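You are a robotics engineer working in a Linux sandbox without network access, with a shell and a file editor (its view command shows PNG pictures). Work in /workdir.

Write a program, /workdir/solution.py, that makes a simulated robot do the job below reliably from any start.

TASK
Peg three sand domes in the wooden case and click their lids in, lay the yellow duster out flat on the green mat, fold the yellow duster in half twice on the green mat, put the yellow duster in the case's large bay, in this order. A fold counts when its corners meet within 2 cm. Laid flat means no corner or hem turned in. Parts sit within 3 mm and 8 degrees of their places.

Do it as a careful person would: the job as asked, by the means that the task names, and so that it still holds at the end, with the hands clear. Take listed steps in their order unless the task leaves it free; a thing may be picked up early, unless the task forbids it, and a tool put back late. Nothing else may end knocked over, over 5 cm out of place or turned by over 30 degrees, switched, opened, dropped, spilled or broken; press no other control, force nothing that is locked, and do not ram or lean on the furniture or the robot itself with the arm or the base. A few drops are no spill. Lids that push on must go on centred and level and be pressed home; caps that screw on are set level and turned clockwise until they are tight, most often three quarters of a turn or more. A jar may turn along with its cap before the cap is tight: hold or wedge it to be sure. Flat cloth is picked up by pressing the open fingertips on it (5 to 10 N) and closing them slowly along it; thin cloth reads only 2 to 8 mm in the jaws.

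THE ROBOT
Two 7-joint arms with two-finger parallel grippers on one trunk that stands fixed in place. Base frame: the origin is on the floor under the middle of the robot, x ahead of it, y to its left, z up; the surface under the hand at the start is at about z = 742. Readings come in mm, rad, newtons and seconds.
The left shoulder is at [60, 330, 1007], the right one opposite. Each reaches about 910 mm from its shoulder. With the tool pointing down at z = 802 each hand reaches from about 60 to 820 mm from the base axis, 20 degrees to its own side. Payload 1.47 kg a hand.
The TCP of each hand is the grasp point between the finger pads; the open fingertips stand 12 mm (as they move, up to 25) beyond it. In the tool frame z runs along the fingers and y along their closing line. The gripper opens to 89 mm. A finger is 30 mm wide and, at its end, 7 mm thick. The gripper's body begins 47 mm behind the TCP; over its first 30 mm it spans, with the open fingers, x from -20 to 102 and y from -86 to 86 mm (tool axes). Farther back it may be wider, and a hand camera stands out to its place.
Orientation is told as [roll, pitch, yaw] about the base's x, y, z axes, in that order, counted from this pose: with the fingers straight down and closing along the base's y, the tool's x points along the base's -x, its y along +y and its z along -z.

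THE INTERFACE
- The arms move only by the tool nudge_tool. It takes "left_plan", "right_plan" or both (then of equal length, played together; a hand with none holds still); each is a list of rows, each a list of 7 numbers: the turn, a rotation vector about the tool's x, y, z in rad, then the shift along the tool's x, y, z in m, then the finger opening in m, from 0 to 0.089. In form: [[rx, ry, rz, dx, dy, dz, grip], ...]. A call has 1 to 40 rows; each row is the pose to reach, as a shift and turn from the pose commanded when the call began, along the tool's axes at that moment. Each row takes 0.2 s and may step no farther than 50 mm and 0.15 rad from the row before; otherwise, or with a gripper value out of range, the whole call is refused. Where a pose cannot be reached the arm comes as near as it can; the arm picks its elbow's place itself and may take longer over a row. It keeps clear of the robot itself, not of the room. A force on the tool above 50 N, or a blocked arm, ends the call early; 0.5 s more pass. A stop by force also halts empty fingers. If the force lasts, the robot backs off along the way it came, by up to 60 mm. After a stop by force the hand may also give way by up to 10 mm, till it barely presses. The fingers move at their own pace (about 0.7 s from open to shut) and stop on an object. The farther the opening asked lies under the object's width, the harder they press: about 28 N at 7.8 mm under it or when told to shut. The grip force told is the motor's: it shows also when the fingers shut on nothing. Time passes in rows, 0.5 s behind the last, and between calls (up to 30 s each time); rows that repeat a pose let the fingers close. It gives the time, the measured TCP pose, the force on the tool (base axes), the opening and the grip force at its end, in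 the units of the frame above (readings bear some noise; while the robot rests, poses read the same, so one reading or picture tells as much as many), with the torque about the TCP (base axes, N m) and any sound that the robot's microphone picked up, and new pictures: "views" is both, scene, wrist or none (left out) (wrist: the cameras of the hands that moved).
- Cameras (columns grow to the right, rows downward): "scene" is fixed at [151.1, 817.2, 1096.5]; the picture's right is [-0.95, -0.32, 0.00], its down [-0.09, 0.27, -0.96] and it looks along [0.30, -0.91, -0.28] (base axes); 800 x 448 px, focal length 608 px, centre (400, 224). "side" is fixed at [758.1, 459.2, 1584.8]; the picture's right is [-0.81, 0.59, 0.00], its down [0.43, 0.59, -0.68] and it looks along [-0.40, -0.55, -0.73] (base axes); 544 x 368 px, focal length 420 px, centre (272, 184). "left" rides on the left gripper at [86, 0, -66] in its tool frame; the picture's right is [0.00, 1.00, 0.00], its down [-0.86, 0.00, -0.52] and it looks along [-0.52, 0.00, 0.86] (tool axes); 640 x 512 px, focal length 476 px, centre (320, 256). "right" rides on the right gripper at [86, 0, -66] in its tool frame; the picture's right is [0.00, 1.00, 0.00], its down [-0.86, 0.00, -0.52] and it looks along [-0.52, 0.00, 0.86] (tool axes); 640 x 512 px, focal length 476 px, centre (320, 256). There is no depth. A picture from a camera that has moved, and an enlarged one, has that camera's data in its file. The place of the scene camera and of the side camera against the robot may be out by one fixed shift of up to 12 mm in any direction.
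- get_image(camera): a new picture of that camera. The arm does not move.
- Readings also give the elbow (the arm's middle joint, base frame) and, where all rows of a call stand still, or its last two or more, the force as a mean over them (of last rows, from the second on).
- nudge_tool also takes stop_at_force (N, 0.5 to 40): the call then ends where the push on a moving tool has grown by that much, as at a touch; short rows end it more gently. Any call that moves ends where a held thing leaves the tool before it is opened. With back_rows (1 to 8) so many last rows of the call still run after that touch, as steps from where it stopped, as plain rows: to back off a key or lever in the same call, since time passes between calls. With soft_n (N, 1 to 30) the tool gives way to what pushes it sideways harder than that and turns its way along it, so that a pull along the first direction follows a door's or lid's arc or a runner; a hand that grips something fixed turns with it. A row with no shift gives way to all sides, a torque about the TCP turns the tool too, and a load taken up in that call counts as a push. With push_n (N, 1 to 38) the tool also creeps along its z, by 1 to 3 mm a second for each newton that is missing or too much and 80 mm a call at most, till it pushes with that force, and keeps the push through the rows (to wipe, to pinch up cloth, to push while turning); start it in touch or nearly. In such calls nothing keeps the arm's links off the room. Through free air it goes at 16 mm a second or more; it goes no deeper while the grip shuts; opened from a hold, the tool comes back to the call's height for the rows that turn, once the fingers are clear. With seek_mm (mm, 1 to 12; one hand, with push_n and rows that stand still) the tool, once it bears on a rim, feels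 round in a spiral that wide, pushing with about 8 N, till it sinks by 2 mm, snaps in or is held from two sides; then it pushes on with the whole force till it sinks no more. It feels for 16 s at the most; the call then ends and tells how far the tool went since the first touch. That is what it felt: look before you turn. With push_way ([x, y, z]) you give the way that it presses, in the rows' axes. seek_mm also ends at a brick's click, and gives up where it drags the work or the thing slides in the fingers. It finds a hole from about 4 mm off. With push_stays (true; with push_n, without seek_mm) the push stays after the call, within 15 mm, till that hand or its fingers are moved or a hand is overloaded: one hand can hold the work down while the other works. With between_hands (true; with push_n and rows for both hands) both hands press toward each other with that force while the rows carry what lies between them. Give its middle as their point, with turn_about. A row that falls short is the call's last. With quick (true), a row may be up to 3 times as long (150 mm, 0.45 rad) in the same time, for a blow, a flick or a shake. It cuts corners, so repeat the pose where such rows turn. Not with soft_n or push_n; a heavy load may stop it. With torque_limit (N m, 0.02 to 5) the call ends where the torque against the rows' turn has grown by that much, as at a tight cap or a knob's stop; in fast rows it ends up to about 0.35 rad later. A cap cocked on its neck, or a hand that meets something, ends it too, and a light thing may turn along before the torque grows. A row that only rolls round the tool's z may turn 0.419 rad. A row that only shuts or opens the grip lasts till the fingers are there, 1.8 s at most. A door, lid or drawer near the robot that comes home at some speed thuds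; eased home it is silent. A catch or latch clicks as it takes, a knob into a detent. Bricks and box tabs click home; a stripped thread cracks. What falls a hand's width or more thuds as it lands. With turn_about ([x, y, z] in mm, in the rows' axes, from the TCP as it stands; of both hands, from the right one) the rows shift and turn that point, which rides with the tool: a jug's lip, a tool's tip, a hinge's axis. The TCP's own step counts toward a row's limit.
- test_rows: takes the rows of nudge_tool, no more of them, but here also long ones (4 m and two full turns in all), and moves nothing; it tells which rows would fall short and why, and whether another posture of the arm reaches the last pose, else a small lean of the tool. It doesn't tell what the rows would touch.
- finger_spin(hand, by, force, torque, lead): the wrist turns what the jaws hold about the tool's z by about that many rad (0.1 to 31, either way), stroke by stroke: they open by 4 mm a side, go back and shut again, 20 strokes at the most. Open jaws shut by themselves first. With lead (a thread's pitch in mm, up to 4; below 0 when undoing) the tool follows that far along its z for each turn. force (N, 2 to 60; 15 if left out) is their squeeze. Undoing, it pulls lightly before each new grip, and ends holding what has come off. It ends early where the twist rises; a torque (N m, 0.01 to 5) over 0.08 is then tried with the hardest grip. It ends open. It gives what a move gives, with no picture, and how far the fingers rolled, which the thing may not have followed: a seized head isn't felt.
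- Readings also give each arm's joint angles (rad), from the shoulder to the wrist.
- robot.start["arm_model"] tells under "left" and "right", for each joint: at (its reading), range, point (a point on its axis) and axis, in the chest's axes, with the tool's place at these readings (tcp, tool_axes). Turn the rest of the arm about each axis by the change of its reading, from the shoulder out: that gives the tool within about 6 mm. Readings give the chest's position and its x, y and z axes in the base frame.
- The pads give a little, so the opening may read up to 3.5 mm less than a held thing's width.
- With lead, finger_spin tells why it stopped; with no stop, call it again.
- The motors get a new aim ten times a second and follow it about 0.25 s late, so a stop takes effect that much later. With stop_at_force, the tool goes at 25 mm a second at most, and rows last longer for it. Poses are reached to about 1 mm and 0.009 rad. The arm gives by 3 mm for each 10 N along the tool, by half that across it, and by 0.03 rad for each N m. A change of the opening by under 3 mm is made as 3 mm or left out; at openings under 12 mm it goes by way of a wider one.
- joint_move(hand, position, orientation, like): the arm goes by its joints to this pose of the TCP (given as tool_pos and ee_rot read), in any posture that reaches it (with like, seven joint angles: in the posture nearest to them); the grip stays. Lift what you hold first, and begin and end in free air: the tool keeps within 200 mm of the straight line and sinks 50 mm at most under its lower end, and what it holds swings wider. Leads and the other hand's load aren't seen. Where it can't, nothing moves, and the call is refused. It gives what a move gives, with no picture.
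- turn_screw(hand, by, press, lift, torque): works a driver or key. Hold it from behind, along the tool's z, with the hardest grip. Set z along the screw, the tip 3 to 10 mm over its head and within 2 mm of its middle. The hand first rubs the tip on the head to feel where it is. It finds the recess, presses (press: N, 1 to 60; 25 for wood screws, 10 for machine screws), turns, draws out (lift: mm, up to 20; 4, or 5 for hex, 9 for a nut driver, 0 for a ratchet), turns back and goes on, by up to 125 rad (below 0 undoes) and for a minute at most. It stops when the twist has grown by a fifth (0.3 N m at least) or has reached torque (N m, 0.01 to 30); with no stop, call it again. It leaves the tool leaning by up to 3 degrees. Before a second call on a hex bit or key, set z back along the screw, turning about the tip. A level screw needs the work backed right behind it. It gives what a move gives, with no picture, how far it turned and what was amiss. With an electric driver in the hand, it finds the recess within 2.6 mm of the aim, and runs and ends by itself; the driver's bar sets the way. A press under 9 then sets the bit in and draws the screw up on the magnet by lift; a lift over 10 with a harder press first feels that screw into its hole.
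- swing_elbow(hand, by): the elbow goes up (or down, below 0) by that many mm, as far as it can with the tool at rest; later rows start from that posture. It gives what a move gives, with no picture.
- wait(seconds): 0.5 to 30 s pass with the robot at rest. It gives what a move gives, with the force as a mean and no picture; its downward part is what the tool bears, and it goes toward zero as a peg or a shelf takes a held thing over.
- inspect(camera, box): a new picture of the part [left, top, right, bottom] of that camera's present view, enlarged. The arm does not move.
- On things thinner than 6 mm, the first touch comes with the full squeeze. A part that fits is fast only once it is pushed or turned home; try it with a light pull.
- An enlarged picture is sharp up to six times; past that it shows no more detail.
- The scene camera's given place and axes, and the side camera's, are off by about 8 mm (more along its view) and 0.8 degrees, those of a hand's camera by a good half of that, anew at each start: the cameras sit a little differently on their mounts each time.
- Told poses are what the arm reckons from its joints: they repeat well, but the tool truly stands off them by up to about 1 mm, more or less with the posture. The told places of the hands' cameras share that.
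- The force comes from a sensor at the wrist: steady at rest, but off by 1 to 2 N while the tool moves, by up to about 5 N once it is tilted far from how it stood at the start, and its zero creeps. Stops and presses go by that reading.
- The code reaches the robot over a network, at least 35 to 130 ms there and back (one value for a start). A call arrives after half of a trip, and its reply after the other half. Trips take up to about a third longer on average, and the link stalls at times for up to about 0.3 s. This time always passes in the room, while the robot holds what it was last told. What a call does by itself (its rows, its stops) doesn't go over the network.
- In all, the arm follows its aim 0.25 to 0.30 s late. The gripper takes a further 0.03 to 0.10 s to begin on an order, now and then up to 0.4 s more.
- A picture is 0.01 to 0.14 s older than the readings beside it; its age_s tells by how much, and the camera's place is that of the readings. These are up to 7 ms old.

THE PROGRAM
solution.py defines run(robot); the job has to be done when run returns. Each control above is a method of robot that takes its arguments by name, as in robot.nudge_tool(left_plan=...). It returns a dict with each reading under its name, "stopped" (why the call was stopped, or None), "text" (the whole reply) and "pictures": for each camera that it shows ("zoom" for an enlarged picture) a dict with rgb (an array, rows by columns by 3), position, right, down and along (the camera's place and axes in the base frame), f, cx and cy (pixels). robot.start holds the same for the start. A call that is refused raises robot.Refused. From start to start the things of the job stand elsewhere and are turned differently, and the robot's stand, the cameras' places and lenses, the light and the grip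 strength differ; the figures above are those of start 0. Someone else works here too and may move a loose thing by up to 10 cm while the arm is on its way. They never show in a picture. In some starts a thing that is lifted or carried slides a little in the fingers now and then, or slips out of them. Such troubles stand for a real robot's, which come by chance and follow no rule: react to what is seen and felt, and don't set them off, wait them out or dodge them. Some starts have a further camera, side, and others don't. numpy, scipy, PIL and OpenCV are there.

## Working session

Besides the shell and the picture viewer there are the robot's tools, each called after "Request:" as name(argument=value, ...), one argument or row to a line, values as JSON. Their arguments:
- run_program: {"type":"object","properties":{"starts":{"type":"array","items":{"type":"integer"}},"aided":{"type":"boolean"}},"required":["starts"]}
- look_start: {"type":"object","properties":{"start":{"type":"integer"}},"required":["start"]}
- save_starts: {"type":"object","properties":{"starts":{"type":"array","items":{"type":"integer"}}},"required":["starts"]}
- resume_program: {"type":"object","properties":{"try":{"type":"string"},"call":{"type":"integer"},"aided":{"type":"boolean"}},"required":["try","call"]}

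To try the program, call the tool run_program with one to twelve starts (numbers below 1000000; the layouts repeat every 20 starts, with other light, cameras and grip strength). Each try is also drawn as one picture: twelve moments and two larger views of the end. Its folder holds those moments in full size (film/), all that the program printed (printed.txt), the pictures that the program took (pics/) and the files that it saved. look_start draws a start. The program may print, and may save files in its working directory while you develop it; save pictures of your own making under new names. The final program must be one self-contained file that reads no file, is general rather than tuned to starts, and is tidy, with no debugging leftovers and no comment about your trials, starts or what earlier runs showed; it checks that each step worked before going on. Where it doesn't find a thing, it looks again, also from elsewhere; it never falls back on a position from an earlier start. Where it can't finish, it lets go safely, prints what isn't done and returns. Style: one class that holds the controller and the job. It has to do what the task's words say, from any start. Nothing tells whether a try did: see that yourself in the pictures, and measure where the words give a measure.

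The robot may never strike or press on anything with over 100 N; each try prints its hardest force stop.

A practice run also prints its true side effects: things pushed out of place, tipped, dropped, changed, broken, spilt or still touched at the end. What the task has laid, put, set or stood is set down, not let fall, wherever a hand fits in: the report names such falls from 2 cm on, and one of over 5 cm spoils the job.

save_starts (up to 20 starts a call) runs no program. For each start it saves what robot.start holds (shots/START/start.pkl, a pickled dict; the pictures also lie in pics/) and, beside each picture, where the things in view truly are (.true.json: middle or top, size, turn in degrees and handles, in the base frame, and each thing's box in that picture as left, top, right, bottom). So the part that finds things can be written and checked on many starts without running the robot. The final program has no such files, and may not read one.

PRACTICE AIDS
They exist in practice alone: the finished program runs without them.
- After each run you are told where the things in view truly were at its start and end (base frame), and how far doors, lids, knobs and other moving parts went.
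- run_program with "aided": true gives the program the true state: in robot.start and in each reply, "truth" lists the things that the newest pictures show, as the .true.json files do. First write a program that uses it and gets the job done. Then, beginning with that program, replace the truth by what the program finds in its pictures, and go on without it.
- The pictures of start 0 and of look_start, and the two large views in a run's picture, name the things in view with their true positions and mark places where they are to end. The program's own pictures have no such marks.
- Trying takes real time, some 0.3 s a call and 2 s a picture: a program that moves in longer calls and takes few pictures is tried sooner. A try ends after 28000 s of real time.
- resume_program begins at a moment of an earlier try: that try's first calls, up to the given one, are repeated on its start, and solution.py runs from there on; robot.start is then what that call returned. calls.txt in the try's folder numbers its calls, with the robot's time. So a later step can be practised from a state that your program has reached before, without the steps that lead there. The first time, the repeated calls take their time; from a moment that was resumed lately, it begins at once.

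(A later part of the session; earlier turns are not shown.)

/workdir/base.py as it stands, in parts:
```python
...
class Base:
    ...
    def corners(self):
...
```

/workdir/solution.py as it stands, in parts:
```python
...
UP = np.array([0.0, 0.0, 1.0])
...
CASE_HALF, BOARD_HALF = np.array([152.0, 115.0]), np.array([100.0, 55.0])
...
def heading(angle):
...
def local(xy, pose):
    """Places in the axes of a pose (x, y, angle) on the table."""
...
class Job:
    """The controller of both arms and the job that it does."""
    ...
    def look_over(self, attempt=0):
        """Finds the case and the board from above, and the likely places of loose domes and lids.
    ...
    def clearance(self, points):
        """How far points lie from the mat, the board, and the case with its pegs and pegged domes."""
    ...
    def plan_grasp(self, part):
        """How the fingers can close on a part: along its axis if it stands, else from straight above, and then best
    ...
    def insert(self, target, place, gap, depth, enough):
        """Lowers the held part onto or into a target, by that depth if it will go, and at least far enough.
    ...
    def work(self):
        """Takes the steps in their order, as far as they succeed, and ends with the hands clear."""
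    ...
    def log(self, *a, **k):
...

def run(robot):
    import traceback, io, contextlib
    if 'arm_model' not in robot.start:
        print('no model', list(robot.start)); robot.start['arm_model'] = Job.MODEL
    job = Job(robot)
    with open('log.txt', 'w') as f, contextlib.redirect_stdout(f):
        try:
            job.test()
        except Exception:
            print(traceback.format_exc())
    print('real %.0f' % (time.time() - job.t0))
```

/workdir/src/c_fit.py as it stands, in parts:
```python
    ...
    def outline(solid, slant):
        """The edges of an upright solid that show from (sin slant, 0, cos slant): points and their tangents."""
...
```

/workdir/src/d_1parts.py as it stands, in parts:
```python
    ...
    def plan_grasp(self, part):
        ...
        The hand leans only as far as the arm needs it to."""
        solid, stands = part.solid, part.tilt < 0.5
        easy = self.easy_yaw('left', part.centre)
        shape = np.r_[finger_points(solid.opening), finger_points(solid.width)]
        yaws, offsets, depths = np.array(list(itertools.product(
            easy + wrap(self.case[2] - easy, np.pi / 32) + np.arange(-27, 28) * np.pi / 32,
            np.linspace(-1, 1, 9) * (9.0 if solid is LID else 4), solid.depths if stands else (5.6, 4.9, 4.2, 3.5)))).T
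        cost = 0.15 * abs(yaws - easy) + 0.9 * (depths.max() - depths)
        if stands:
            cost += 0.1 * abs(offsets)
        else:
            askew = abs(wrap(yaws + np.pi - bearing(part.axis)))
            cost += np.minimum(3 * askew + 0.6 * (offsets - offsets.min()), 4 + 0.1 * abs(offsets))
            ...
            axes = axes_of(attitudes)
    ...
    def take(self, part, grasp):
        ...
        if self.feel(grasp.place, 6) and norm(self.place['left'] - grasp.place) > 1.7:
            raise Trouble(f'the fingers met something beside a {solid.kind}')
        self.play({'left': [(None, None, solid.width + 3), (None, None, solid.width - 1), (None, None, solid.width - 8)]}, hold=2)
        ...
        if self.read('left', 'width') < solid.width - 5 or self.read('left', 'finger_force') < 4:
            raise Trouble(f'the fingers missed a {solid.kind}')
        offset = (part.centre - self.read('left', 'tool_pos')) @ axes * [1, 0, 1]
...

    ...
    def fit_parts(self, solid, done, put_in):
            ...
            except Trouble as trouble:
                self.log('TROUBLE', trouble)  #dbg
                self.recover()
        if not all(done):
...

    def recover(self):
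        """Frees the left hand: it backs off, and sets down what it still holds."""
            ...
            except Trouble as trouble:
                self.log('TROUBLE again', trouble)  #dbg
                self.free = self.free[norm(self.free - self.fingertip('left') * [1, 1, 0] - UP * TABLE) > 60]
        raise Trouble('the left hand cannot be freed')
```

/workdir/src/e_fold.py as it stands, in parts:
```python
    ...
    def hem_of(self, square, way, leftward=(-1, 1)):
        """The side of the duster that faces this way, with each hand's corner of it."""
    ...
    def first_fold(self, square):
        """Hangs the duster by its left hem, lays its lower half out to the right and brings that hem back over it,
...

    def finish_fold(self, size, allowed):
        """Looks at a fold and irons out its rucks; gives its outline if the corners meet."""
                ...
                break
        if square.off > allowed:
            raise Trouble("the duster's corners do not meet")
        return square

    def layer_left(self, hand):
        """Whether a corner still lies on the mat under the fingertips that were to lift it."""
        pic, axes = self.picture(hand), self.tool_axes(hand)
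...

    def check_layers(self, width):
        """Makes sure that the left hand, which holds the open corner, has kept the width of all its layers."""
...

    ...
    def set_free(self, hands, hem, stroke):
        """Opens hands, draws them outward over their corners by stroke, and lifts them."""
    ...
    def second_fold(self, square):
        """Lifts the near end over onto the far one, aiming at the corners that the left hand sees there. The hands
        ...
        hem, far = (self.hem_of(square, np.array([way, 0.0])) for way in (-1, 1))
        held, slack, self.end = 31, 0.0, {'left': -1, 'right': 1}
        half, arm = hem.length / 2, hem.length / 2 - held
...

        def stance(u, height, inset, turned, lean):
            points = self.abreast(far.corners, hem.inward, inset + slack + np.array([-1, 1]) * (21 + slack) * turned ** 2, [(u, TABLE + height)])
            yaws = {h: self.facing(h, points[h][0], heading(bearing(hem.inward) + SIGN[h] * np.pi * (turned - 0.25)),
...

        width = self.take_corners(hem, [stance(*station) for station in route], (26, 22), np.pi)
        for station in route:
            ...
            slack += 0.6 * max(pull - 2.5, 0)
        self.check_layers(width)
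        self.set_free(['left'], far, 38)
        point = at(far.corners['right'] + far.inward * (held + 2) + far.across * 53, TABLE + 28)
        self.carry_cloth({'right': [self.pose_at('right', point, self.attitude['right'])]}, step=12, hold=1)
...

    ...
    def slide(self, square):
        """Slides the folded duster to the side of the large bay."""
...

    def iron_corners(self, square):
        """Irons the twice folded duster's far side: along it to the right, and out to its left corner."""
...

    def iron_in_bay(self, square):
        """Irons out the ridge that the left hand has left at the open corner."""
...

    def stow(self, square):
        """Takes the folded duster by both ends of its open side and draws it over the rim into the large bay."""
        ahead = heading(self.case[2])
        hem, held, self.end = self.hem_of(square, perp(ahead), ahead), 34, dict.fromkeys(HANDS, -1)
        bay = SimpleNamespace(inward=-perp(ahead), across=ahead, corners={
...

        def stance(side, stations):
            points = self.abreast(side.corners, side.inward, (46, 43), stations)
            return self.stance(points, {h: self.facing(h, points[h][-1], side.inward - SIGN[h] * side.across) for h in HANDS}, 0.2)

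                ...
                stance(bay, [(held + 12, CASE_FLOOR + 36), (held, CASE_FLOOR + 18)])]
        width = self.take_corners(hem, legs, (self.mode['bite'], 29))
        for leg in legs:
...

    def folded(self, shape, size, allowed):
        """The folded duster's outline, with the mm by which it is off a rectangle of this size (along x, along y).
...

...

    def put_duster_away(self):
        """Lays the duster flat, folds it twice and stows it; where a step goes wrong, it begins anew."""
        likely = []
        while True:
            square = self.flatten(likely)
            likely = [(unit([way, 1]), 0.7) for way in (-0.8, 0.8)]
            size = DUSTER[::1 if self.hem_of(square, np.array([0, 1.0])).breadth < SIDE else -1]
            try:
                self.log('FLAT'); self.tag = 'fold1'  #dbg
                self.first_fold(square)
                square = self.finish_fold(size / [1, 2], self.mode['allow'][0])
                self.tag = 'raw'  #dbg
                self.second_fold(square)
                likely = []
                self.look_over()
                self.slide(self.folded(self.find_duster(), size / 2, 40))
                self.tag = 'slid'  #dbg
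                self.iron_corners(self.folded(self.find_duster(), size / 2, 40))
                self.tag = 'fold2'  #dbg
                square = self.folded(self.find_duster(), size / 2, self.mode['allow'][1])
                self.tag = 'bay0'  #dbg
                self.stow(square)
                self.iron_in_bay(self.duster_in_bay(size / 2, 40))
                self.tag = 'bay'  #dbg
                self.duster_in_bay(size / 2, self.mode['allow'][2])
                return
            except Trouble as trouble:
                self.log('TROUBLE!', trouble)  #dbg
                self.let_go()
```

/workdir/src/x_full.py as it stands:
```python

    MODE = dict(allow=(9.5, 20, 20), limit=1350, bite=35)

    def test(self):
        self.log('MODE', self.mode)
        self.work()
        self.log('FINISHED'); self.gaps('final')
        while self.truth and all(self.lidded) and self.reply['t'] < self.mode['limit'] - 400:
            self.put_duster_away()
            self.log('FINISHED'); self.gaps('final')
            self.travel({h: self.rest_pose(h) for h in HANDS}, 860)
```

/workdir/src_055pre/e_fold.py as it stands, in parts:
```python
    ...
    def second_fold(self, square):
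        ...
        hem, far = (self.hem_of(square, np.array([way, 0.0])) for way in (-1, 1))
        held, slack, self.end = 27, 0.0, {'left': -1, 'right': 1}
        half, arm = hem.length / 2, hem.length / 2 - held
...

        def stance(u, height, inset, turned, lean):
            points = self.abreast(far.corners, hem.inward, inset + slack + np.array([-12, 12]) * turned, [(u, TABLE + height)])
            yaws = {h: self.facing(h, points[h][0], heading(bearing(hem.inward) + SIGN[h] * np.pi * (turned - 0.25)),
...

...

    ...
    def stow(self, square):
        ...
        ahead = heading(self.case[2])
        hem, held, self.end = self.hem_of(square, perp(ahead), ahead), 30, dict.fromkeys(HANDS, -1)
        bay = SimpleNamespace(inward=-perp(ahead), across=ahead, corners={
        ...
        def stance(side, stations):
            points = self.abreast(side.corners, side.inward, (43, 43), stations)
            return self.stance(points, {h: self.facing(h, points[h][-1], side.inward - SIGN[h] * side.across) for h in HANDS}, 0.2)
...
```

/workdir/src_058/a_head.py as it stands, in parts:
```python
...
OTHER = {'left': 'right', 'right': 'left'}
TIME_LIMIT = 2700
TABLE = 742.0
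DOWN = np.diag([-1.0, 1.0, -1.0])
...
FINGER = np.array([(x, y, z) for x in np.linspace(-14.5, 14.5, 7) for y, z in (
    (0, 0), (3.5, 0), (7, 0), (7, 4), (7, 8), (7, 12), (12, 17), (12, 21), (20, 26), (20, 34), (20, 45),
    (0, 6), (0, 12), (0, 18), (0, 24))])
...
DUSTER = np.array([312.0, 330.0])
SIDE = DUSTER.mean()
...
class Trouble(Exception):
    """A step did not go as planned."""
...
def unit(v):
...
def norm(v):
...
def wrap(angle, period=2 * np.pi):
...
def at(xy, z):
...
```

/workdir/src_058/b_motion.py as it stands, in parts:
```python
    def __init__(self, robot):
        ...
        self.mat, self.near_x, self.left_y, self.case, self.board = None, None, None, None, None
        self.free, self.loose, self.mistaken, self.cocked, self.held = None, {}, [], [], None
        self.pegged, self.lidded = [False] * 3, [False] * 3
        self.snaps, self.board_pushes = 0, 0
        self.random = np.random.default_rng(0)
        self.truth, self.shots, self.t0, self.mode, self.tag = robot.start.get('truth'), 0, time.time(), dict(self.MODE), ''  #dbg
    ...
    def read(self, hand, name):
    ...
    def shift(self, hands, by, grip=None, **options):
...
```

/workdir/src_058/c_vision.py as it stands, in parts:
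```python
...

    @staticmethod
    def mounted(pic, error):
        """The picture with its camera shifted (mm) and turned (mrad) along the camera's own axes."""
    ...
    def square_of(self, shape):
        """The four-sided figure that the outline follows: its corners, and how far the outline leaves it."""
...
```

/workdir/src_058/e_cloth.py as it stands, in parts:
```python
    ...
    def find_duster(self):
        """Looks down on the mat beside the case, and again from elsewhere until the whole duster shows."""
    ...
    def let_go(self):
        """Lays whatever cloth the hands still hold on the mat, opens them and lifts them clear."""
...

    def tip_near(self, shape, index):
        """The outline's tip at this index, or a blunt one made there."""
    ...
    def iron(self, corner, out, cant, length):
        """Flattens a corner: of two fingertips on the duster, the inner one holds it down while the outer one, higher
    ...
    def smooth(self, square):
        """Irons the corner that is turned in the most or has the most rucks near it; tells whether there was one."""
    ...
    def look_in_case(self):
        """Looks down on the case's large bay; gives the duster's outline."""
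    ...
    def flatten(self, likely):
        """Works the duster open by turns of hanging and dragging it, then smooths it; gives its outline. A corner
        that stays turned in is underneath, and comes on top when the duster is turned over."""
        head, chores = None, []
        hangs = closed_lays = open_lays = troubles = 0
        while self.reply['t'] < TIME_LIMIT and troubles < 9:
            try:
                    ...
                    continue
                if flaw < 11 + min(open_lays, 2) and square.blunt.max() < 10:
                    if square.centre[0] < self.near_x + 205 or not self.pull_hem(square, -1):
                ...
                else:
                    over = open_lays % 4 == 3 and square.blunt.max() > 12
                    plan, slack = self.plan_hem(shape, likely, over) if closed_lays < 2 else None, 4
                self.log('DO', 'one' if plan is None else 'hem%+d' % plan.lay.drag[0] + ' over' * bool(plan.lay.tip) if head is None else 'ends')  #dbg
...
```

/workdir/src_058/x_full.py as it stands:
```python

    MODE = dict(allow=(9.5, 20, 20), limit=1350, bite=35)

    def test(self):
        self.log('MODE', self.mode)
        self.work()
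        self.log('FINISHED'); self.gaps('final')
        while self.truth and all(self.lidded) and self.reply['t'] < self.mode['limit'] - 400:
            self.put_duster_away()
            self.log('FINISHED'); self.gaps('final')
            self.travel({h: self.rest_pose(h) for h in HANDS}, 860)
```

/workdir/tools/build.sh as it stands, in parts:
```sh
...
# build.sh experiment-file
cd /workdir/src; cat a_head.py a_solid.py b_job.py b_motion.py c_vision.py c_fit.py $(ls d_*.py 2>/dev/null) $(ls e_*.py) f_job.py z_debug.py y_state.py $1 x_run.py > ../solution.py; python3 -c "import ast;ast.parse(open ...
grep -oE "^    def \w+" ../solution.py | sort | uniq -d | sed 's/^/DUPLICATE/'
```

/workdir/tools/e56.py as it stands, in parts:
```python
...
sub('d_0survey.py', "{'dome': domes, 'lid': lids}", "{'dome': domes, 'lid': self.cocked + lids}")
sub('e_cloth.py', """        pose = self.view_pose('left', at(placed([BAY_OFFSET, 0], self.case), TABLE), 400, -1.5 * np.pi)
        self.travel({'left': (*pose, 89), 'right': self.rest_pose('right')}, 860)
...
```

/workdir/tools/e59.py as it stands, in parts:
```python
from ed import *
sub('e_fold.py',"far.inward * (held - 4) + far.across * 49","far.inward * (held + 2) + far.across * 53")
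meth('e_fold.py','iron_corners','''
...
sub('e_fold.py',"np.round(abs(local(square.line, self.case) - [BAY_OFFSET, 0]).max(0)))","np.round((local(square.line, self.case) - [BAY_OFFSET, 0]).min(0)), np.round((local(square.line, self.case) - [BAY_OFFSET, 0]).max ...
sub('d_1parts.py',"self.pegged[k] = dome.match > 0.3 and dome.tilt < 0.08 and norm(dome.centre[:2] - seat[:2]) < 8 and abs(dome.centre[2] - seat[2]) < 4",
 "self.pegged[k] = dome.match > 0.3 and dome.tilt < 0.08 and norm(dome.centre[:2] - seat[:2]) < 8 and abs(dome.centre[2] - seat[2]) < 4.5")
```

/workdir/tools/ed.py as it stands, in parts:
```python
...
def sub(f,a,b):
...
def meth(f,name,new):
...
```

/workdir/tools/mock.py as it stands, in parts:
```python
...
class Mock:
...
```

```bash
cd /workdir; cp -r src src_060; cat > tools/e61.py <<'E'
from ed import *
# fingers and fouled grasps
sub('a_head.py', "(0, 0), (3.5, 0), (7, 0), (7, 4), (7, 8), (7, 12), (12, 17), (12, 21), (20, 26), (20, 34), (20, 45),",
    "(0, 0), (3.5, 0), (7, 0), (8, 4), (13, 7), (13, 12), (14, 17), (14, 21), (20, 26), (20, 34), (20, 45),")
sub('a_head.py', "TIME_LIMIT = 2700\n", "# No new work on the duster is begun after TIME_LIMIT seconds; opening it out again takes about RESTART_TIME.\nTIME_LIMIT, RESTART_TIME = 1140, 330\n")
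sub('b_motion.py', "self.free, self.loose, self.mistaken, self.cocked, self.held = None, {}, [], [], None\n",
    "self.free, self.loose, self.held = None, {}, None\n        self.mistaken, self.cocked, self.fouled = [], [], []\n")
sub('b_motion.py', "self.snaps, self.board_pushes = 0, 0\n", "self.snaps, self.board_pushes, self.restarts = 0, 0, 0\n        self.end, self.doubted = {}, False\n")
sub('d_1parts.py', """        The hand leans only as far as the arm needs it to.\"\"\"""", """        The hand leans only as far as the arm needs it to, and shuns a yaw that has failed on this part.\"\"\"""")
sub('d_1parts.py', "        if stands:\n            cost += 0.1", """        cost += sum(3.0 * (abs(wrap(yaws - yaw, np.pi)) < 0.6) for place, yaw in self.fouled if norm(place - part.centre) < 8)
        if stands:
            cost += 0.1""")
sub('d_1parts.py', "            raise Trouble(f'the fingers met something", "            self.fouled.append((part.centre, grasp.attitude[0]))\n            raise Trouble(f'the fingers met something")
sub('d_1parts.py', "            raise Trouble(f'the fingers missed", "            self.fouled.append((part.centre, grasp.attitude[0]))\n            raise Trouble(f'the fingers missed")
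# recovery and loops
sub('e_cloth.py', """                self.log('TROUBLE again', trouble)  #dbg
""", """                self.log('TROUBLE again', trouble)  #dbg
                if 'would meet the other' in self.reply['text']:
                    with suppress(Trouble):
                        self.shift(['left'], np.array([0, 45.0, 5]), step=15)
""")
sub('e_cloth.py', "if closed_lays < 2 else None, 4", "if closed_lays < 2 and troubles < 2 else None, 4")
sub('e_cloth.py', "over = open_lays % 4 == 3 and square.blunt.max() > 12", "over = open_lays % 4 == 3 and square.blunt.max() >= 10")
sub('e_cloth.py', "        head, chores = None, []\n", "        head, chores, stale = None, [], self.restarts > 0\n")
sub('e_cloth.py', "if flaw < 11 + min(open_lays, 2) and square.blunt.max() < 10:", "if flaw < 11 + min(open_lays, 2) and square.blunt.max() < 10 and not stale:")
sub('e_cloth.py', "                troubles = 0\n", "                troubles, stale = 0, False\n")
# folds
sub('e_fold.py', "held, slack, self.end = 31,", "held, slack, self.end = 27,")
sub('e_fold.py', "np.array([-1, 1]) * (21 + slack) * turned ** 2", "np.array([-12, 12]) * turned")
sub('e_fold.py', "(26, 22), np.pi)", "(23, 19), np.pi)")
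sub('e_fold.py', """        self.check_layers(width)
        self.set_free(['left'], far, 38)
        point = at(far.corners['right'] + far.inward * (held + 2) + far.across * 53, TABLE + 28)""",
"""        self.check_layers(width, 2.2)
        self.set_free(['left'], far, 45)
        point = at(far.corners['right'] + far.inward * (held - 4) + far.across * (42 + slack), TABLE + 28)""")
meth('e_fold.py', 'check_layers', '''
    def check_layers(self, width, enough):
        """Makes sure that the left hand, which holds the open corner, has kept the width of all its layers."""
        if self.read('left', 'width') < min(width - 0.45, enough):
            raise Trouble('a layer slipped')
''')
meth('e_fold.py', 'iron_in_bay', '')
meth('e_fold.py', 'iron_corners', '''
    def iron_corners(self, square, both):
        """Irons the twice folded duster out to its open corner, with both after a stroke to the other far corner."""
        hem = self.hem_of(square, np.array([1.0, 0]))
        if both:
            self.iron(hem.corners['right'] + hem.inward * 22, -hem.across, 0.05, 76)
        self.iron(hem.corners['left'], hem.across - hem.inward, 0.05, 62)
''')
sub('e_fold.py', "ahead), 34, dict", "ahead), 30, dict")
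sub('e_fold.py', "(46, 43)", "(43, 43)")
sub('e_fold.py', "(self.mode['bite'], 29)", "(28, 27)")
sub('e_fold.py', "        self.check_layers(width)\n", "        self.check_layers(width, 2.7)\n")
meth('e_fold.py', 'finish_fold', '''
    def finish_fold(self, size):
        """Looks at the first fold and irons out its rucks; gives its outline."""
        for attempt in range(3):
            square = self.folded(self.find_duster(), size)
            if attempt == 2 or square.off > 25 or not self.smooth(square):
                break
        return square
''')
sub('e_fold.py', "def folded(self, shape, size, allowed):", "def folded(self, shape, size):")
sub('e_fold.py', """        if square.off > allowed:
            raise Trouble("the duster's corners do not meet")
        return square

    def duster_in_bay(self, size, allowed):
        square = self.folded(self.look_in_case(), size, allowed)""", """        if square.off > 40:
            raise Trouble('the duster is not folded square')
        return square

    def last_try(self):
        return self.reply['t'] > TIME_LIMIT - RESTART_TIME

    def judge(self, square, allowed, what):
        \"\"\"Turns down a fold whose outline is off by more than allowed, as long as there is time to begin anew.\"\"\"
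        print(f'{what}: its outline is off by {square.off:.0f} mm.')
        if square.off > allowed + 0.4 * self.restarts:
            if not self.last_try():
                raise Trouble("the duster's corners do not meet")
            self.doubted = True
        return square

    def duster_in_bay(self, size):
        square = self.folded(self.look_in_case(), size)""")
meth('e_fold.py', 'put_duster_away', '''
    def put_duster_away(self):
        """Lays the duster flat, folds it twice and stows it; where a step goes wrong, it begins anew."""
        likely = []
        while True:
            square = self.flatten(likely)
            print(f'The duster lies flat after {self.reply["t"]:.0f} s.')
            likely = [(unit([way, 1]), 0.7) for way in (-0.8, 0.8)]
            size = DUSTER[::1 if self.hem_of(square, np.array([0, 1.0])).breadth < SIDE else -1]
            try:
                self.log('FLAT'); self.tag = 'fold1'  #dbg
                self.first_fold(square)
                square = self.judge(self.finish_fold(size / [1, 2]), 10.5, 'Folded once')
                self.tag = 'raw'  #dbg
                self.second_fold(square)
                likely = []
                self.look_over()
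                self.slide(self.folded(self.find_duster(), size / 2))
                self.tag = 'slid'  #dbg
                self.iron_corners(self.folded(self.find_duster(), size / 2), both=True)
                self.tag = 'fold2'  #dbg
                square = self.judge(self.folded(self.find_duster(), size / 2), 12.5, 'Folded twice')
                self.tag = 'bay0'  #dbg
                self.stow(square)
                self.iron_corners(self.duster_in_bay(size / 2), both=False)
                self.tag = 'bay'  #dbg
                self.judge(self.duster_in_bay(size / 2), 11.5, 'In the bay')
                break
            except Trouble as trouble:
                self.let_go()
                if self.last_try():
                    raise
                print(f'Beginning anew, as {trouble}.')
                self.restarts += 1
        if self.doubted:
            raise Trouble('it lies folded in the bay, but its corners may not meet')
''')
E
cd tools && python3 e61.py && cd .. && cat > tools/final.py <<'E'
import re, ast, sys, symtable, builtins
parts = 'a_head a_solid b_job b_motion c_vision c_fit d_0survey d_1parts e_cloth e_fold f_job'.split()
text = ''.join(open(f'/workdir/src/{p}.py').read() for p in parts)
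lines = [l for l in text.split('\n') if not l.rstrip().endswith('#dbg')]
text = '\n'.join(lines).rstrip() + '\n\n\ndef run(robot):\n    Job(robot).work()\n'
tree = ast.parse(text); lines = text.split('\n')
for n in ast.walk(tree):
    if isinstance(n, ast.ExceptHandler) and n.name and not any(isinstance(m, ast.Name) and m.id == n.name for b in n.body for m in ast.walk(b)):
        lines[n.lineno - 1] = lines[n.lineno - 1].replace(' as ' + n.name, '')
text = '\n'.join(lines)
text = re.sub(r'\n{3,}(    (def|@|#))', r'\n\n\1', text)
open('/workdir/solution.py', 'w').write(text)
tree = ast.parse(text)
top = symtable.symtable(text, 'x', 'exec')
glob = {s.get_name() for s in top.get_symbols() if s.is_assigned() or s.is_imported() or s.is_namespace()}
def walk(t):
    for s in t.get_symbols():
        if s.is_global() and s.is_referenced() and s.get_name() not in glob and not hasattr(builtins, s.get_name()): print('UNDEFINED', t.get_name(), s.get_name())
    for c in t.get_children(): walk(c)
walk(top)
loads = {n.id for n in ast.walk(tree) if isinstance(n, ast.Name) and isinstance(n.ctx, ast.Load)}
print('unused globals', sorted(glob - loads))
cls = [n for n in tree.body if isinstance(n, ast.ClassDef) and n.name == 'Job'][0]
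meths = [n.name for n in cls.body if isinstance(n, ast.FunctionDef)]
attrs = [n for n in ast.walk(tree) if isinstance(n, ast.Attribute) and isinstance(n.value, ast.Name) and n.value.id == 'self']
stored = {n.attr for n in attrs if isinstance(n.ctx, ast.Store)}; loaded = {n.attr for n in attrs if isinstance(n.ctx, ast.Load)}
print('missing attrs', loaded - stored - set(meths), 'unused', (set(meths) | stored) - loaded, 'dups', {m for m in meths if meths.count(m) > 1})
for f in ast.walk(tree):
    if isinstance(f, ast.FunctionDef):
        st = {n.id for n in ast.walk(f) if isinstance(n, ast.Name) and isinstance(n.ctx, ast.Store)} | {a.arg for a in f.args.args}
        un = st - {n.id for n in ast.walk(f) if isinstance(n, ast.Name) and isinstance(n.ctx, ast.Load)} - {'_'}
        if un: print('unused locals', f.name, un)
sig = {n.name: n for n in cls.body if isinstance(n, ast.FunctionDef)}
for c in ast.walk(tree):
    if isinstance(c, ast.Call) and isinstance(c.func, ast.Attribute) and isinstance(c.func.value, ast.Name) and c.func.value.id == 'self' and c.func.attr in sig and not any(isinstance(a, ast.Starred) for a in c.args):
        f = sig[c.func.attr]; names = [a.arg for a in f.args.args][0 if f.decorator_list else 1:]
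        need = names[:len(names) - len(f.args.defaults)]; kw = [k.arg for k in c.keywords]
        if len(c.args) > len(names) or any(n not in kw for n in need[len(c.args):]) or (not f.args.kwarg and any(k not in names for k in kw)): print('BAD CALL', c.lineno, c.func.attr)
print(len(text.split('\n')), 'lines; longest', max(map(len, text.split('\n'))), [w for w in ('truth', 'open(', 'dbg', 'self.mode') if w in text])
E
python3 tools/final.py; cat src/c_vision.py src/c_fit.py | grep -n "dbg\|keep" | cut -c1-170; tools/build.sh x_full.py; mkdir -p tmp; timeout 500 python3 tools/mockall.py 0 5 13 2>&1 | tail -32 | cut -c1-150
```

```text
unused globals []
missing attrs set() unused {'work', '__init__'} dups set()
unused locals square_of {'self'}
unused locals tip_near {'self'}
2119 lines; longest 153 []
7:            self.truth = reply.get('truth', self.truth)  #dbg
16:        self.keep(pic, hand)  #dbg
225:                across = across - pic['along'] * (across * rays(pic, pixels)).sum(1, keepdims=True)
iron right [ 369. -365.] [-0.71 -0.71] 0.025 cost 0.05
DO smooth
The duster lies flat after 160 s.
Folded once: its outline is off by 6 mm.
iron right [ 585. -194.] [-0. -1.] 0.05 cost 0.02
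iron right [607. -27.] [0.71 0.71] 0.05 cost 0.02
Folded twice: its outline is off by 5 mm.
iron left [605. 232.] [0.71 0.71] 0.05 cost 0.02
In the bay: its outline is off by 7 mm.
None cpu 14 margin 159 t 335
===== 13 [490.0, 50.0, 754.0]
DO hem-1
DO 1
iron right [ 717. -133.] [0.71 0.71] 0.025 cost 0.05
DO smooth
iron right [ 717. -466.] [ 0.71 -0.71] 0.025 cost 0.06
DO smooth
DO -1
DO hem+1
DO 1
iron right [ 329. -133.] [-0.71  0.71] 0.025 cost 0.04
DO smooth
iron right [ 329. -466.] [-0.71 -0.71] 0.025 cost 0.06
DO smooth
The duster lies flat after 162 s.
Folded once: its outline is off by 6 mm.
iron right [ 531. -295.] [ 0. -1.] 0.05 cost 0.01
iron right [ 553. -127.] [0.71 0.71] 0.05 cost 0.02
Folded twice: its outline is off by 5 mm.
iron left [605. 132.] [0.71 0.71] 0.05 cost 0.02
In the bay: its outline is off by 7 mm.
None cpu 14 margin 229 t 339
```

```bash
cd /workdir; python3 - <<'E'
from pathlib import Path
import sys
sys.path.insert(0,'tools')
from ed import *
sub('e_cloth.py',"    def tip_near(self, shape, index):","    @staticmethod\n    def tip_near(shape, index):")
import subprocess
print(subprocess.run("grep -n 'def square_of' src/*.py",shell=True,capture_output=True,text=True).stdout)
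E
cat src/c_vision.py | cut -c1-170; cat > tmp/g.py <<'E'
import sys,re,glob; sys.path[:0]=['/workdir','/workdir/tools']
from mock import *
import solution as S
m=Mock(0); j=Job(m); m.job=j; j.log=lambda *a,**k:None; j.watch=lambda:None
seen=set(); n=0
for f in sorted(glob.glob('/workdir/runs/054*/log.txt')+glob.glob('/workdir/runs/060*/log.txt')):
    for l in open(f):
        mm=re.search(r'OVER case (\[.*?\]) board (\[.*?\])',l)
        if mm: case,board=eval(mm.group(1)),eval(mm.group(2))
        mm=re.search(r'both (lid|dome) \[\s*([-\d.]+)\s+([-\d.]+)\s+([-\d.]+)\s*\] tilt ([\d.]+) az ([-\d.]+)',l)
        if mm: P=mm
        if 'grasp yaw' in l:
            c=np.array(P.groups()[1:4],float); key=(f,tuple(np.round(c[:2]/8)))
            if key in seen: continue
            seen.add(key); t=np.radians(float(P.group(5))); az=float(P.group(6))
            j.case,j.board=np.array(case),np.array(board); j.wall=case[1]-690; j.loose={'dome':[],'lid':[]}; j.pegged=[P.group(1)=='lid']*3
            part=SimpleNamespace(solid=S.LID if P.group(1)=='lid' else S.DOME,centre=c,tilt=t,axis=np.r_[np.sin(t)*heading(az),np.cos(t)])
            if j.clearance(c+UP*9)>40: continue
            if min(abs(abs(local(c,j.case))-CASE_HALF))>50 and c[2]>755: continue
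            g=j.plan_grasp(part); old=float(l.split()[3]); n+=1
            if g is None or abs(g.attitude[0]-old)>0.25 or g.room<2.5: print(f[14:26],P.group(1),np.round(local(c,j.case)),c[2],round(np.degrees(t)),'old',old,l.split(']')[0].split('[')[-1],'new',g and (round(g.attitude[0],2),round(g.room,1)))
print(n)
E
tools/build.sh x_full.py; cd tmp; timeout 400 python3 g.py | tail -30
```

```text
src/c_vision.py:121:    def square_of(self, shape):

    # ------------------------------------------------------------------ pictures

    def picture(self, hand, box=None):
        """A picture of a hand's camera, or an enlarged part of it, with the camera's true place."""
        if box is None:
            reply = self.robot.get_image(camera=hand)
            self.truth = reply.get('truth', self.truth)  #dbg
            told = reply['pictures'][hand]
        else:
            told = self.robot.inspect(camera=hand, box=box)['pictures']['zoom']
        pic = {k: np.array(told[k], float) for k in ('position', 'right', 'down', 'along', 'f')}
        pic.update(rgb=np.asarray(told['rgb']), cx=told['cx'] - 0.5, cy=told['cy'] - 0.5, hand=hand)
        if box is None:
            self.lenses[hand] = pic['f'], pic['cx'], pic['cy'], *pic['rgb'].shape[1::-1]
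        pic = self.mounted(pic, self.mounts[hand])
        self.keep(pic, hand)  #dbg
        return pic

    def zoom(self, hand, aim, half):
        """An enlarged picture of all that lies within half of aim."""
        f, cx, cy, width, height = self.lenses[hand]
        x, y, z = (aim - self.read(hand, 'tool_pos')) @ self.tool_axes(hand) - CAMERA
        down, along = -x * np.cos(CAMERA_TILT) - z * np.sin(CAMERA_TILT), z * np.cos(CAMERA_TILT) - x * np.sin(CAMERA_TILT)
        size = np.minimum(np.array([1.25, 1]) * half * f / along, [width / 2, height / 2])
        middle = np.clip([cx + f * y / along, cy + f * down / along], size, [width, height] - size)
        return self.picture(hand, [int(v) for v in (*(middle - size), *(middle + size))])

    @staticmethod
    def mounted(pic, error):
        """The picture with its camera shifted (mm) and turned (mrad) along the camera's own axes."""
        axes = np.stack([pic['right'], pic['down'], pic['along']], 1)
        right, down, along = (axes @ Rotation.from_rotvec(error[3:] / 1000).as_matrix()).T
        return dict(pic, position=pic['position'] + axes @ error[:3], right=right, down=down, along=along)

    @staticmethod
    def tints(pic, blur=1.0):
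        """How much redder and bluer than the mat each pixel is, and its log brightness against the mat's."""
        log = np.log(cv2.GaussianBlur(pic['rgb'].astype(np.float32), (0, 0), blur) + 3)
        red, blue = log[..., 0] - log[..., 1], log[..., 2] - log[..., 1]
        lit = log[..., 1] > np.log(35)
        mat = lit & (red < np.percentile(red[lit], 4) + 0.12)
        return red - np.median(red[mat]), blue - np.median(blue[mat]), log[..., 1] - np.median(log[..., 1][mat])

    def duster_mask(self, pic):
        red, blue, _ = self.tints(pic)
        yellow = ((blue < -0.33) & (red > 0.25) & (red < 0.62 - 0.08 * blue)).astype(np.uint8)
        count, labels = cv2.connectedComponents(cv2.morphologyEx(yellow, cv2.MORPH_OPEN, np.ones((6, 6), np.uint8)))
        deep = np.bincount(labels[(blue < -0.65) & (labels > 0)], minlength=count)
        if deep.max() < 300:
            return None
        mask = (labels == deep.argmax()).astype(np.uint8)
        rim = yellow | ((blue < -0.08) & (red > 0.42) & (red < 0.6))
        for _ in range(7):
            mask = cv2.dilate(mask, np.ones((3, 3), np.uint8)) & rim
        return cv2.morphologyEx(mask, cv2.MORPH_CLOSE, np.ones((3, 3), np.uint8))

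    def duster_shape(self, pic, z=TABLE + 2):
        """The duster's outline seen from above, in steps of 2 mm anticlockwise, with its tips."""
        mask = self.duster_mask(pic)
        if mask is None:
            return None
        pixels = max(cv2.findContours(mask, cv2.RETR_EXTERNAL, cv2.CHAIN_APPROX_NONE)[0], key=cv2.contourArea)[:, 0]
        points = on_plane(pic, pixels, z)[:, :2]
        points = sum(np.roll(points, k, 0) for k in (-1, 0, 1)) / 3
        area = cv2.contourArea(points.astype(np.float32), True)
        ring = np.r_[points, points[:1]][::1 if area > 0 else -1]
        run = np.r_[0, np.cumsum(norm(np.diff(ring, axis=0)))]
        line = np.stack([np.interp(np.arange(0, run[-1] - 1, 2.0), run, ring[:, k]) for k in (0, 1)], 1)
        cut = ~self.in_view(pic, pixels)
        return SimpleNamespace(line=line, area=abs(area), centre=line.mean(0), tips=self.tips(line),
                               cut=points[cut].mean(0) if cut.sum() > 3 else None, rucks=self.rucks(pic, mask, z))

    @staticmethod
    def rucks(pic, mask, z):
        """The places well within the duster's outline where its shading shows a ridge or the edge of a layer."""
        scale = pic['f'] * -pic['along'][2] / (pic['position'][2] - z)
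        shade = cv2.GaussianBlur(np.log(pic['rgb'][..., :2].astype(np.float32).mean(2) + 3), (0, 0), 1.6 * scale)
        slope = np.hypot(cv2.Sobel(shade, -1, 1, 0), cv2.Sobel(shade, -1, 0, 1)) / 8 * scale
        steep = (slope > max(0.026, 6 * np.median(slope[mask > 0]))) & (cv2.distanceTransform(mask, cv2.DIST_L2, 5) > 17 * scale)
        return on_plane(pic, np.argwhere(steep & (steep.sum() > 20 * scale ** 2))[:, ::-1], z)[:, :2]

    @staticmethod
    def in_view(pic, pixels):
        """Which pixels of a hand camera lie clear of the picture's border and of the open fingers."""
        height, width = pic['rgb'].shape[:2]
        u, v = pixels[..., 0], pixels[..., 1]
        x, y = abs(u - pic['cx']) / pic['f'], (v - pic['cy']) / pic['f']
        return (u > 1) & (v > 1) & (u < width - 2) & (v < height - 2) & ~((y > 0.225) & (x > np.maximum(0.46 - 0.35 * (y - 0.225), 0.39)))

    @staticmethod
    def tips(line):
        """The outline's sharp bends, each with its two straight edges and how well it passes for a real corner."""
        count = len(line)
        before, after = np.roll(line, 14, 0) - line, np.roll(line, -14, 0) - line
        angles = np.arctan2(cross(after, before), (before * after).sum(1)) % (2 * np.pi)
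        least = np.min([np.roll(angles, k) for k in range(-8, 9)], 0)
        found = []
        for i in np.flatnonzero((angles < 2.4) & (angles <= least)):
            edges = []
            for way in (1, -1):
                points = line[(i + way * np.arange(3, min(170, count // 2))) % count]
                n = 8
                while n < len(points) and abs(cross(points[:n] - points[0], unit(points[n] - points[0]))).max() < 2.5 + 0.02 * n:
                    n += 1
                near = points[:max(8, min(n - 4, 35))]
                along = np.linalg.svd(near - near.mean(0))[2][0]
                edges.append(SimpleNamespace(through=near.mean(0), length=2.0 * n + 4, points=points,
                                             along=along * np.sign(along @ (near[-1] - near[0]))))
            a, b = edges
            angle = np.arctan2(cross(a.along, b.along), a.along @ b.along) % (2 * np.pi)
            corner = line[i]
            if abs(angle - np.pi / 2) < 0.7:
                corner = a.through + a.along * cross(b.through - a.through, b.along) / cross(a.along, b.along)
            blunt = norm(line - corner).min()
            real = (np.exp(-((angle - np.pi / 2) / 0.22) ** 2 - (max(blunt - 3, 0) / 4) ** 2)
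                    * min(1, min(a.length, b.length) / 60))
            found.append(SimpleNamespace(index=i, point=line[i], corner=corner, angle=angles[i], edges=edges, real=real,
                                         blunt=blunt, inward=unit(unit(before[i]) + unit(after[i]))))
        return found

    def square_of(self, shape):
        """The four-sided figure that the outline follows: its corners, and how far the outline leaves it."""
        corners = cv2.boxPoints(cv2.minAreaRect(shape.line.astype(np.float32))).astype(float)
        corners = corners[::1 if cross(corners[1] - corners[0], corners[2] - corners[1]) > 0 else -1]
        for _ in range(2):
            along = unit(np.roll(corners, -1, 0) - corners)
            inside = cross(along, shape.line[:, None] - corners)
            sides = []
            for k in range(4):
                points = shape.line[abs(inside).argmin(1) == k]
                if len(points) < 20:
                    return None
                x = cv2.fitLine(points.astype(np.float32), cv2.DIST_HUBER, 0, 0.01, 0.01)[:, 0].astype(float)
                sides.append((x[2:], x[:2]))
            if any(abs(cross(sides[k - 1][1], sides[k][1])) < 0.5 for k in range(4)):
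                return None
            corners = np.array([p + u * cross(q - p, v) / cross(u, v) for (p, u), (q, v) in zip(sides, np.roll(sides, 1, 0))])
        inside = cross(unit(np.roll(corners, -1, 0) - corners), shape.line[:, None] - corners)
        return SimpleNamespace(line=shape.line, rucks=shape.rucks, corners=corners, centre=corners.mean(0),
                               sides=norm(np.roll(corners, -1, 0) - corners),
                               wavy=abs(inside).min(1).max(), blunt=norm(shape.line[:, None] - corners).min(0),
                               skew=abs(norm(corners[0] - corners[2]) - norm(corners[1] - corners[3])))

054_start142 dome [-59. 157.] 767.9 0 old -3.24 4 4 4 4 4 new (np.float64(-3.93), 4)
054_start142 lid [-129.  122.] 747.8 128 old -4.71  1.2 -0.8  1.6 -2.1  1.1 new None
054_start144 dome [-135.  259.] 765.0 15 old -3.83 4 4 4 4 4 new (np.float64(-3.24), 4)
054_start151 dome [-108.  250.] 764.7 14 old -2.55 4 4 4 4 4 new (np.float64(-2.85), 4)
054_start151 lid [  1. 139.] 748.4 0 old -4.42 3.8 3.3 3.6 1.5 3.1 new (np.float64(-1.77), 4)
054_start151 lid [-103.  199.] 749.1 74 old -3.24 1.7 1.2 2.1 0.8 2.6 new (np.float64(-3.24), np.float64(1.7))
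054_start153 dome [-122.  167.] 767.9 0 old -3.93 4 4 4 4 4 new (np.float64(-3.53), 4)
054_start153 lid [-18. 124.] 747.6 129 old -4.71  0.8 -1.3  1.2 -2.7  1.5 new None
054_start154 dome [-119.  214.] 768.0 0 old -2.06 4 4 4 4 4 new (np.float64(-2.85), 4)
054_start155 lid [-28. 136.] 748.3 0 old -1.57  0.5  0.1 -0.9 -0.3 -2.6 new (np.float64(-4.71), 4)
054_start156 dome [-136.  262.] 765.4 15 old -3.44 4 4 4 4 4 new (np.float64(-2.85), 4)
054_start156 lid [-28. 127.] 747.2 147 old -4.71  1.7 -0.4  2.1 -1.8  2.6 new (np.float64(-4.71), np.float64(2.4))
054_start159 dome [-138.  226.] 767.8 0 old -2.65 4 4 4 4 4 new (np.float64(-3.44), 4)
060_start161 dome [-113.  274.] 764.7 15 old -4.42 4 4 4 4 4 new (np.float64(-3.14), 4)
060_start163 lid [-58. 141.] 756.8 0 old -3.24 4 4 4 4 4 new (np.float64(-4.32), np.float64(3.9))
060_start165 dome [-150.  143.] 763.2 99 old -2.06 3.7 4.  3.4 4.  3.  new (np.float64(-4.12), 4)
060_start165 dome [113. 305.] 760.0 1 old -2.26 4 4 4 4 4 new (np.float64(-2.95), 4)
060_start165 dome [-113.  -68.] 766.1 0 old -3.63 4 4 4 4 4 new (np.float64(-3.14), 4)
060_start167 lid [-54. 138.] 748.8 0 old -4.61 3.2 1.6 2.8 0.  2.3 new (np.float64(-4.61), np.float64(2.5))
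060_start169 dome [-143.  248.] 765.8 15 old -3.14 4 4 4 4 4 new (np.float64(-2.75), 4)
060_start170 dome [-135.  271.] 764.7 14 old -1.57 4 4 4 4 4 new (np.float64(-2.85), 4)
060_start170 lid [-33. 140.] 756.6 1 old -3.24 4 4 4 4 4 new (np.float64(-1.87), 4)
060_start171 dome [-106.  250.] 765.0 14 old -2.55 4 4 4 4 4 new (np.float64(-2.85), 4)
060_start171 lid [  3. 139.] 749.8 1 old -4.42 3.9 3.7 3.5 2.  3.1 new (np.float64(-1.77), 4)
060_start171 lid [-102.  198.] 749.1 74 old -3.24 1.5 1.1 2.  0.6 2.4 new (np.float64(-3.24), np.float64(2.4))
060_start172 lid [ 29. 140.] 757.4 1 old -3.24 4 4 4 4 4 new (np.float64(-4.52), 4)
060_start174 dome [-118.  215.] 767.9 0 old -2.06 4 4 4 4 4 new (np.float64(-2.85), 4)
060_start177 dome [-89. 156.] 768.5 0 old -2.65 4 4 4 4 4 new (np.float64(-3.93), 4)
060_start177 lid [-27. 137.] 749.5 74 old -4.71  0.6 -0.7  0.1 -2.5 -0.3 new (np.float64(-4.71), np.float64(0.7))
95
```

```bash
cd /workdir; python3 - <<'E'
import sys
sys.path.insert(0,'tools')
from ed import *
sub('c_vision.py',"    def square_of(self, shape):","    @staticmethod\n    def square_of(shape):")
E
cd tmp; sed 's/^seen=set(); n=0/seen=set(); n=0; S.FINGER=np.array([(x, y, z) for x in np.linspace(-14.5, 14.5, 7) for y, z in ((0, 0), (3.5, 0), (7, 0), (7, 4), (7, 8), (7, 12), (12, 17), (12, 21), (20, 26), (20, 34), (20, 45),(0, 6), (0, 12), (0, 18), (0, 24))])/' g.py > g2.py; timeout 400 python3 g2.py | grep " lid "
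```

```text
054_start142 lid [-129.  122.] 747.8 128 old -4.71  1.2 -0.8  1.6 -2.1  1.1 new None
054_start151 lid [  1. 139.] 748.4 0 old -4.42 3.8 3.3 3.6 1.5 3.1 new (np.float64(-1.87), np.float64(3.6))
054_start151 lid [-103.  199.] 749.1 74 old -3.24 1.7 1.2 2.1 0.8 2.6 new (np.float64(-3.24), np.float64(1.7))
054_start153 lid [-18. 124.] 747.6 129 old -4.71  0.8 -1.3  1.2 -2.7  1.5 new None
054_start155 lid [-28. 136.] 748.3 0 old -1.57  0.5  0.1 -0.9 -0.3 -2.6 new (np.float64(-4.71), 4)
054_start156 lid [-28. 127.] 747.2 147 old -4.71  1.7 -0.4  2.1 -1.8  2.6 new (np.float64(-4.71), np.float64(2.4))
054_start159 lid [ 42. 126.] 749.0 74 old -1.37  2.8  3.2  1.7  3.6 -0.3 new (np.float64(-1.37), np.float64(2.2))
060_start171 lid [  3. 139.] 749.8 1 old -4.42 3.9 3.7 3.5 2.  3.1 new (np.float64(-1.87), 4)
060_start171 lid [-102.  198.] 749.1 74 old -3.24 1.5 1.1 2.  0.6 2.4 new (np.float64(-3.24), np.float64(2.4))
060_start177 lid [-27. 137.] 749.5 74 old -4.71  0.6 -0.7  0.1 -2.5 -0.3 new (np.float64(-4.71), np.float64(0.7))
```

```bash
cd /workdir; python3 - <<'E'
import sys
sys.path.insert(0,'tools')
from ed import *
sub('d_1parts.py',"                self.log('TROUBLE', trouble)  #dbg\n                self.recover()","                print(f'Trying again, as {trouble}.')\n                self.recover()")
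sub('e_cloth.py',"                self.log('TROUBLE', trouble)  #dbg\n","                print(f'Trying again, as {trouble}.')\n")
E
tools/build.sh x_full.py; timeout 200 python3 tools/mockall.py 7 | tail -3; python3 tools/final.py; cp solution.py sol_061.py; python3 -c "import solution"; sed -n 1,22p solution.py; tail -32 solution.py; grep -n "^\s*#" solution.py | cut -c1-150
```

```text
iron left [555. 182.] [0.71 0.71] 0.05 cost 0.02
In the bay: its outline is off by 7 mm.
None cpu 13 margin 154 t 337
unused globals []
missing attrs set() unused {'__init__', 'work'} dups set()
2123 lines; longest 153 []
"""Pegs three domes in the case, clicks their lids in, then flattens, folds and stows the duster.

Lengths are in mm and angles in rad, in the base frame. A hand's attitude is (yaw, lean x, lean y):
the fingers point from straight down towards (lean x, lean y) by that vector's length.
"""
import itertools
from contextlib import suppress
from types import SimpleNamespace

import cv2
import numpy as np
from scipy.optimize import least_squares
from scipy.spatial.distance import cdist
from scipy.spatial.transform import Rotation

HANDS = ('left', 'right')
SIGN = {'left': 1, 'right': -1}
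OTHER = {'left': 'right', 'right': 'left'}
# No new work on the duster is begun after TIME_LIMIT seconds; opening it out again takes about RESTART_TIME.
TIME_LIMIT, RESTART_TIME = 1140, 330
TABLE = 742.0
DOWN = np.diag([-1.0, 1.0, -1.0])
            except Trouble as trouble:
                self.let_go()
                if self.last_try():
                    raise
                print(f'Beginning anew, as {trouble}.')
                self.restarts += 1
        if self.doubted:
            raise Trouble('it lies folded in the bay, but its corners may not meet')

    # ------------------------------------------------------------------ the job

    def work(self):
        """Takes the steps in their order, as far as they succeed, and ends with the hands clear."""
        steps = [('find the mat and the case', self.survey),
                 ('peg the domes', lambda: self.fit_parts(DOME, self.pegged, self.peg_dome)),
                 ('click the lids in', lambda: self.fit_parts(LID, self.lidded, self.click_lid)),
                 ('flatten, fold and stow the duster', self.put_duster_away)]
        for k, (_, step) in enumerate(steps):
            try:
                step()
            except Trouble as trouble:
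                print(f'Not done: {"; ".join(name for name, _ in steps[k:])} ({trouble}).')
                break
        else:
            print('Done: the domes are pegged, their lids are in, and the folded duster lies in the large bay.')
        if self.near_x is not None:
            with suppress(Trouble):
                self.travel({h: self.rest_pose(h) for h in HANDS}, 860)


def run(robot):
    Job(robot).work()
19:# No new work on the duster is begun after TIME_LIMIT seconds; opening it out again takes about RESTART_TIME.
28:# Balls that enclose a hand (tool axes), and the radii of those along its arm from the wrist back.
34:# Points on a finger: across it, outward from its pad, and back from its tip.
48:# The first fold's upper layer is laid this much ahead, since it is the inner one in the second and so gains length.
205:    # ------------------------------------------------------------------ the arms' geometry
327:    # ------------------------------------------------------------------ motion
476:    # ------------------------------------------------------------------ pictures
618:    # ------------------------------------------------------------------ fitting turned things to pictures
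732:    # ------------------------------------------------------------------ finding the things
927:    # ------------------------------------------------------------------ domes and lids: taking them up
1113:    # ------------------------------------------------------------------ domes and lids: putting them in
1261:    # ------------------------------------------------------------------ the duster: looking and pinching
1448:    # ------------------------------------------------------------------ the duster: laying
1546:    # ------------------------------------------------------------------ the duster: unfolding
1756:    # ------------------------------------------------------------------ the duster: folding and stowing
2100:    # ------------------------------------------------------------------ the job
```

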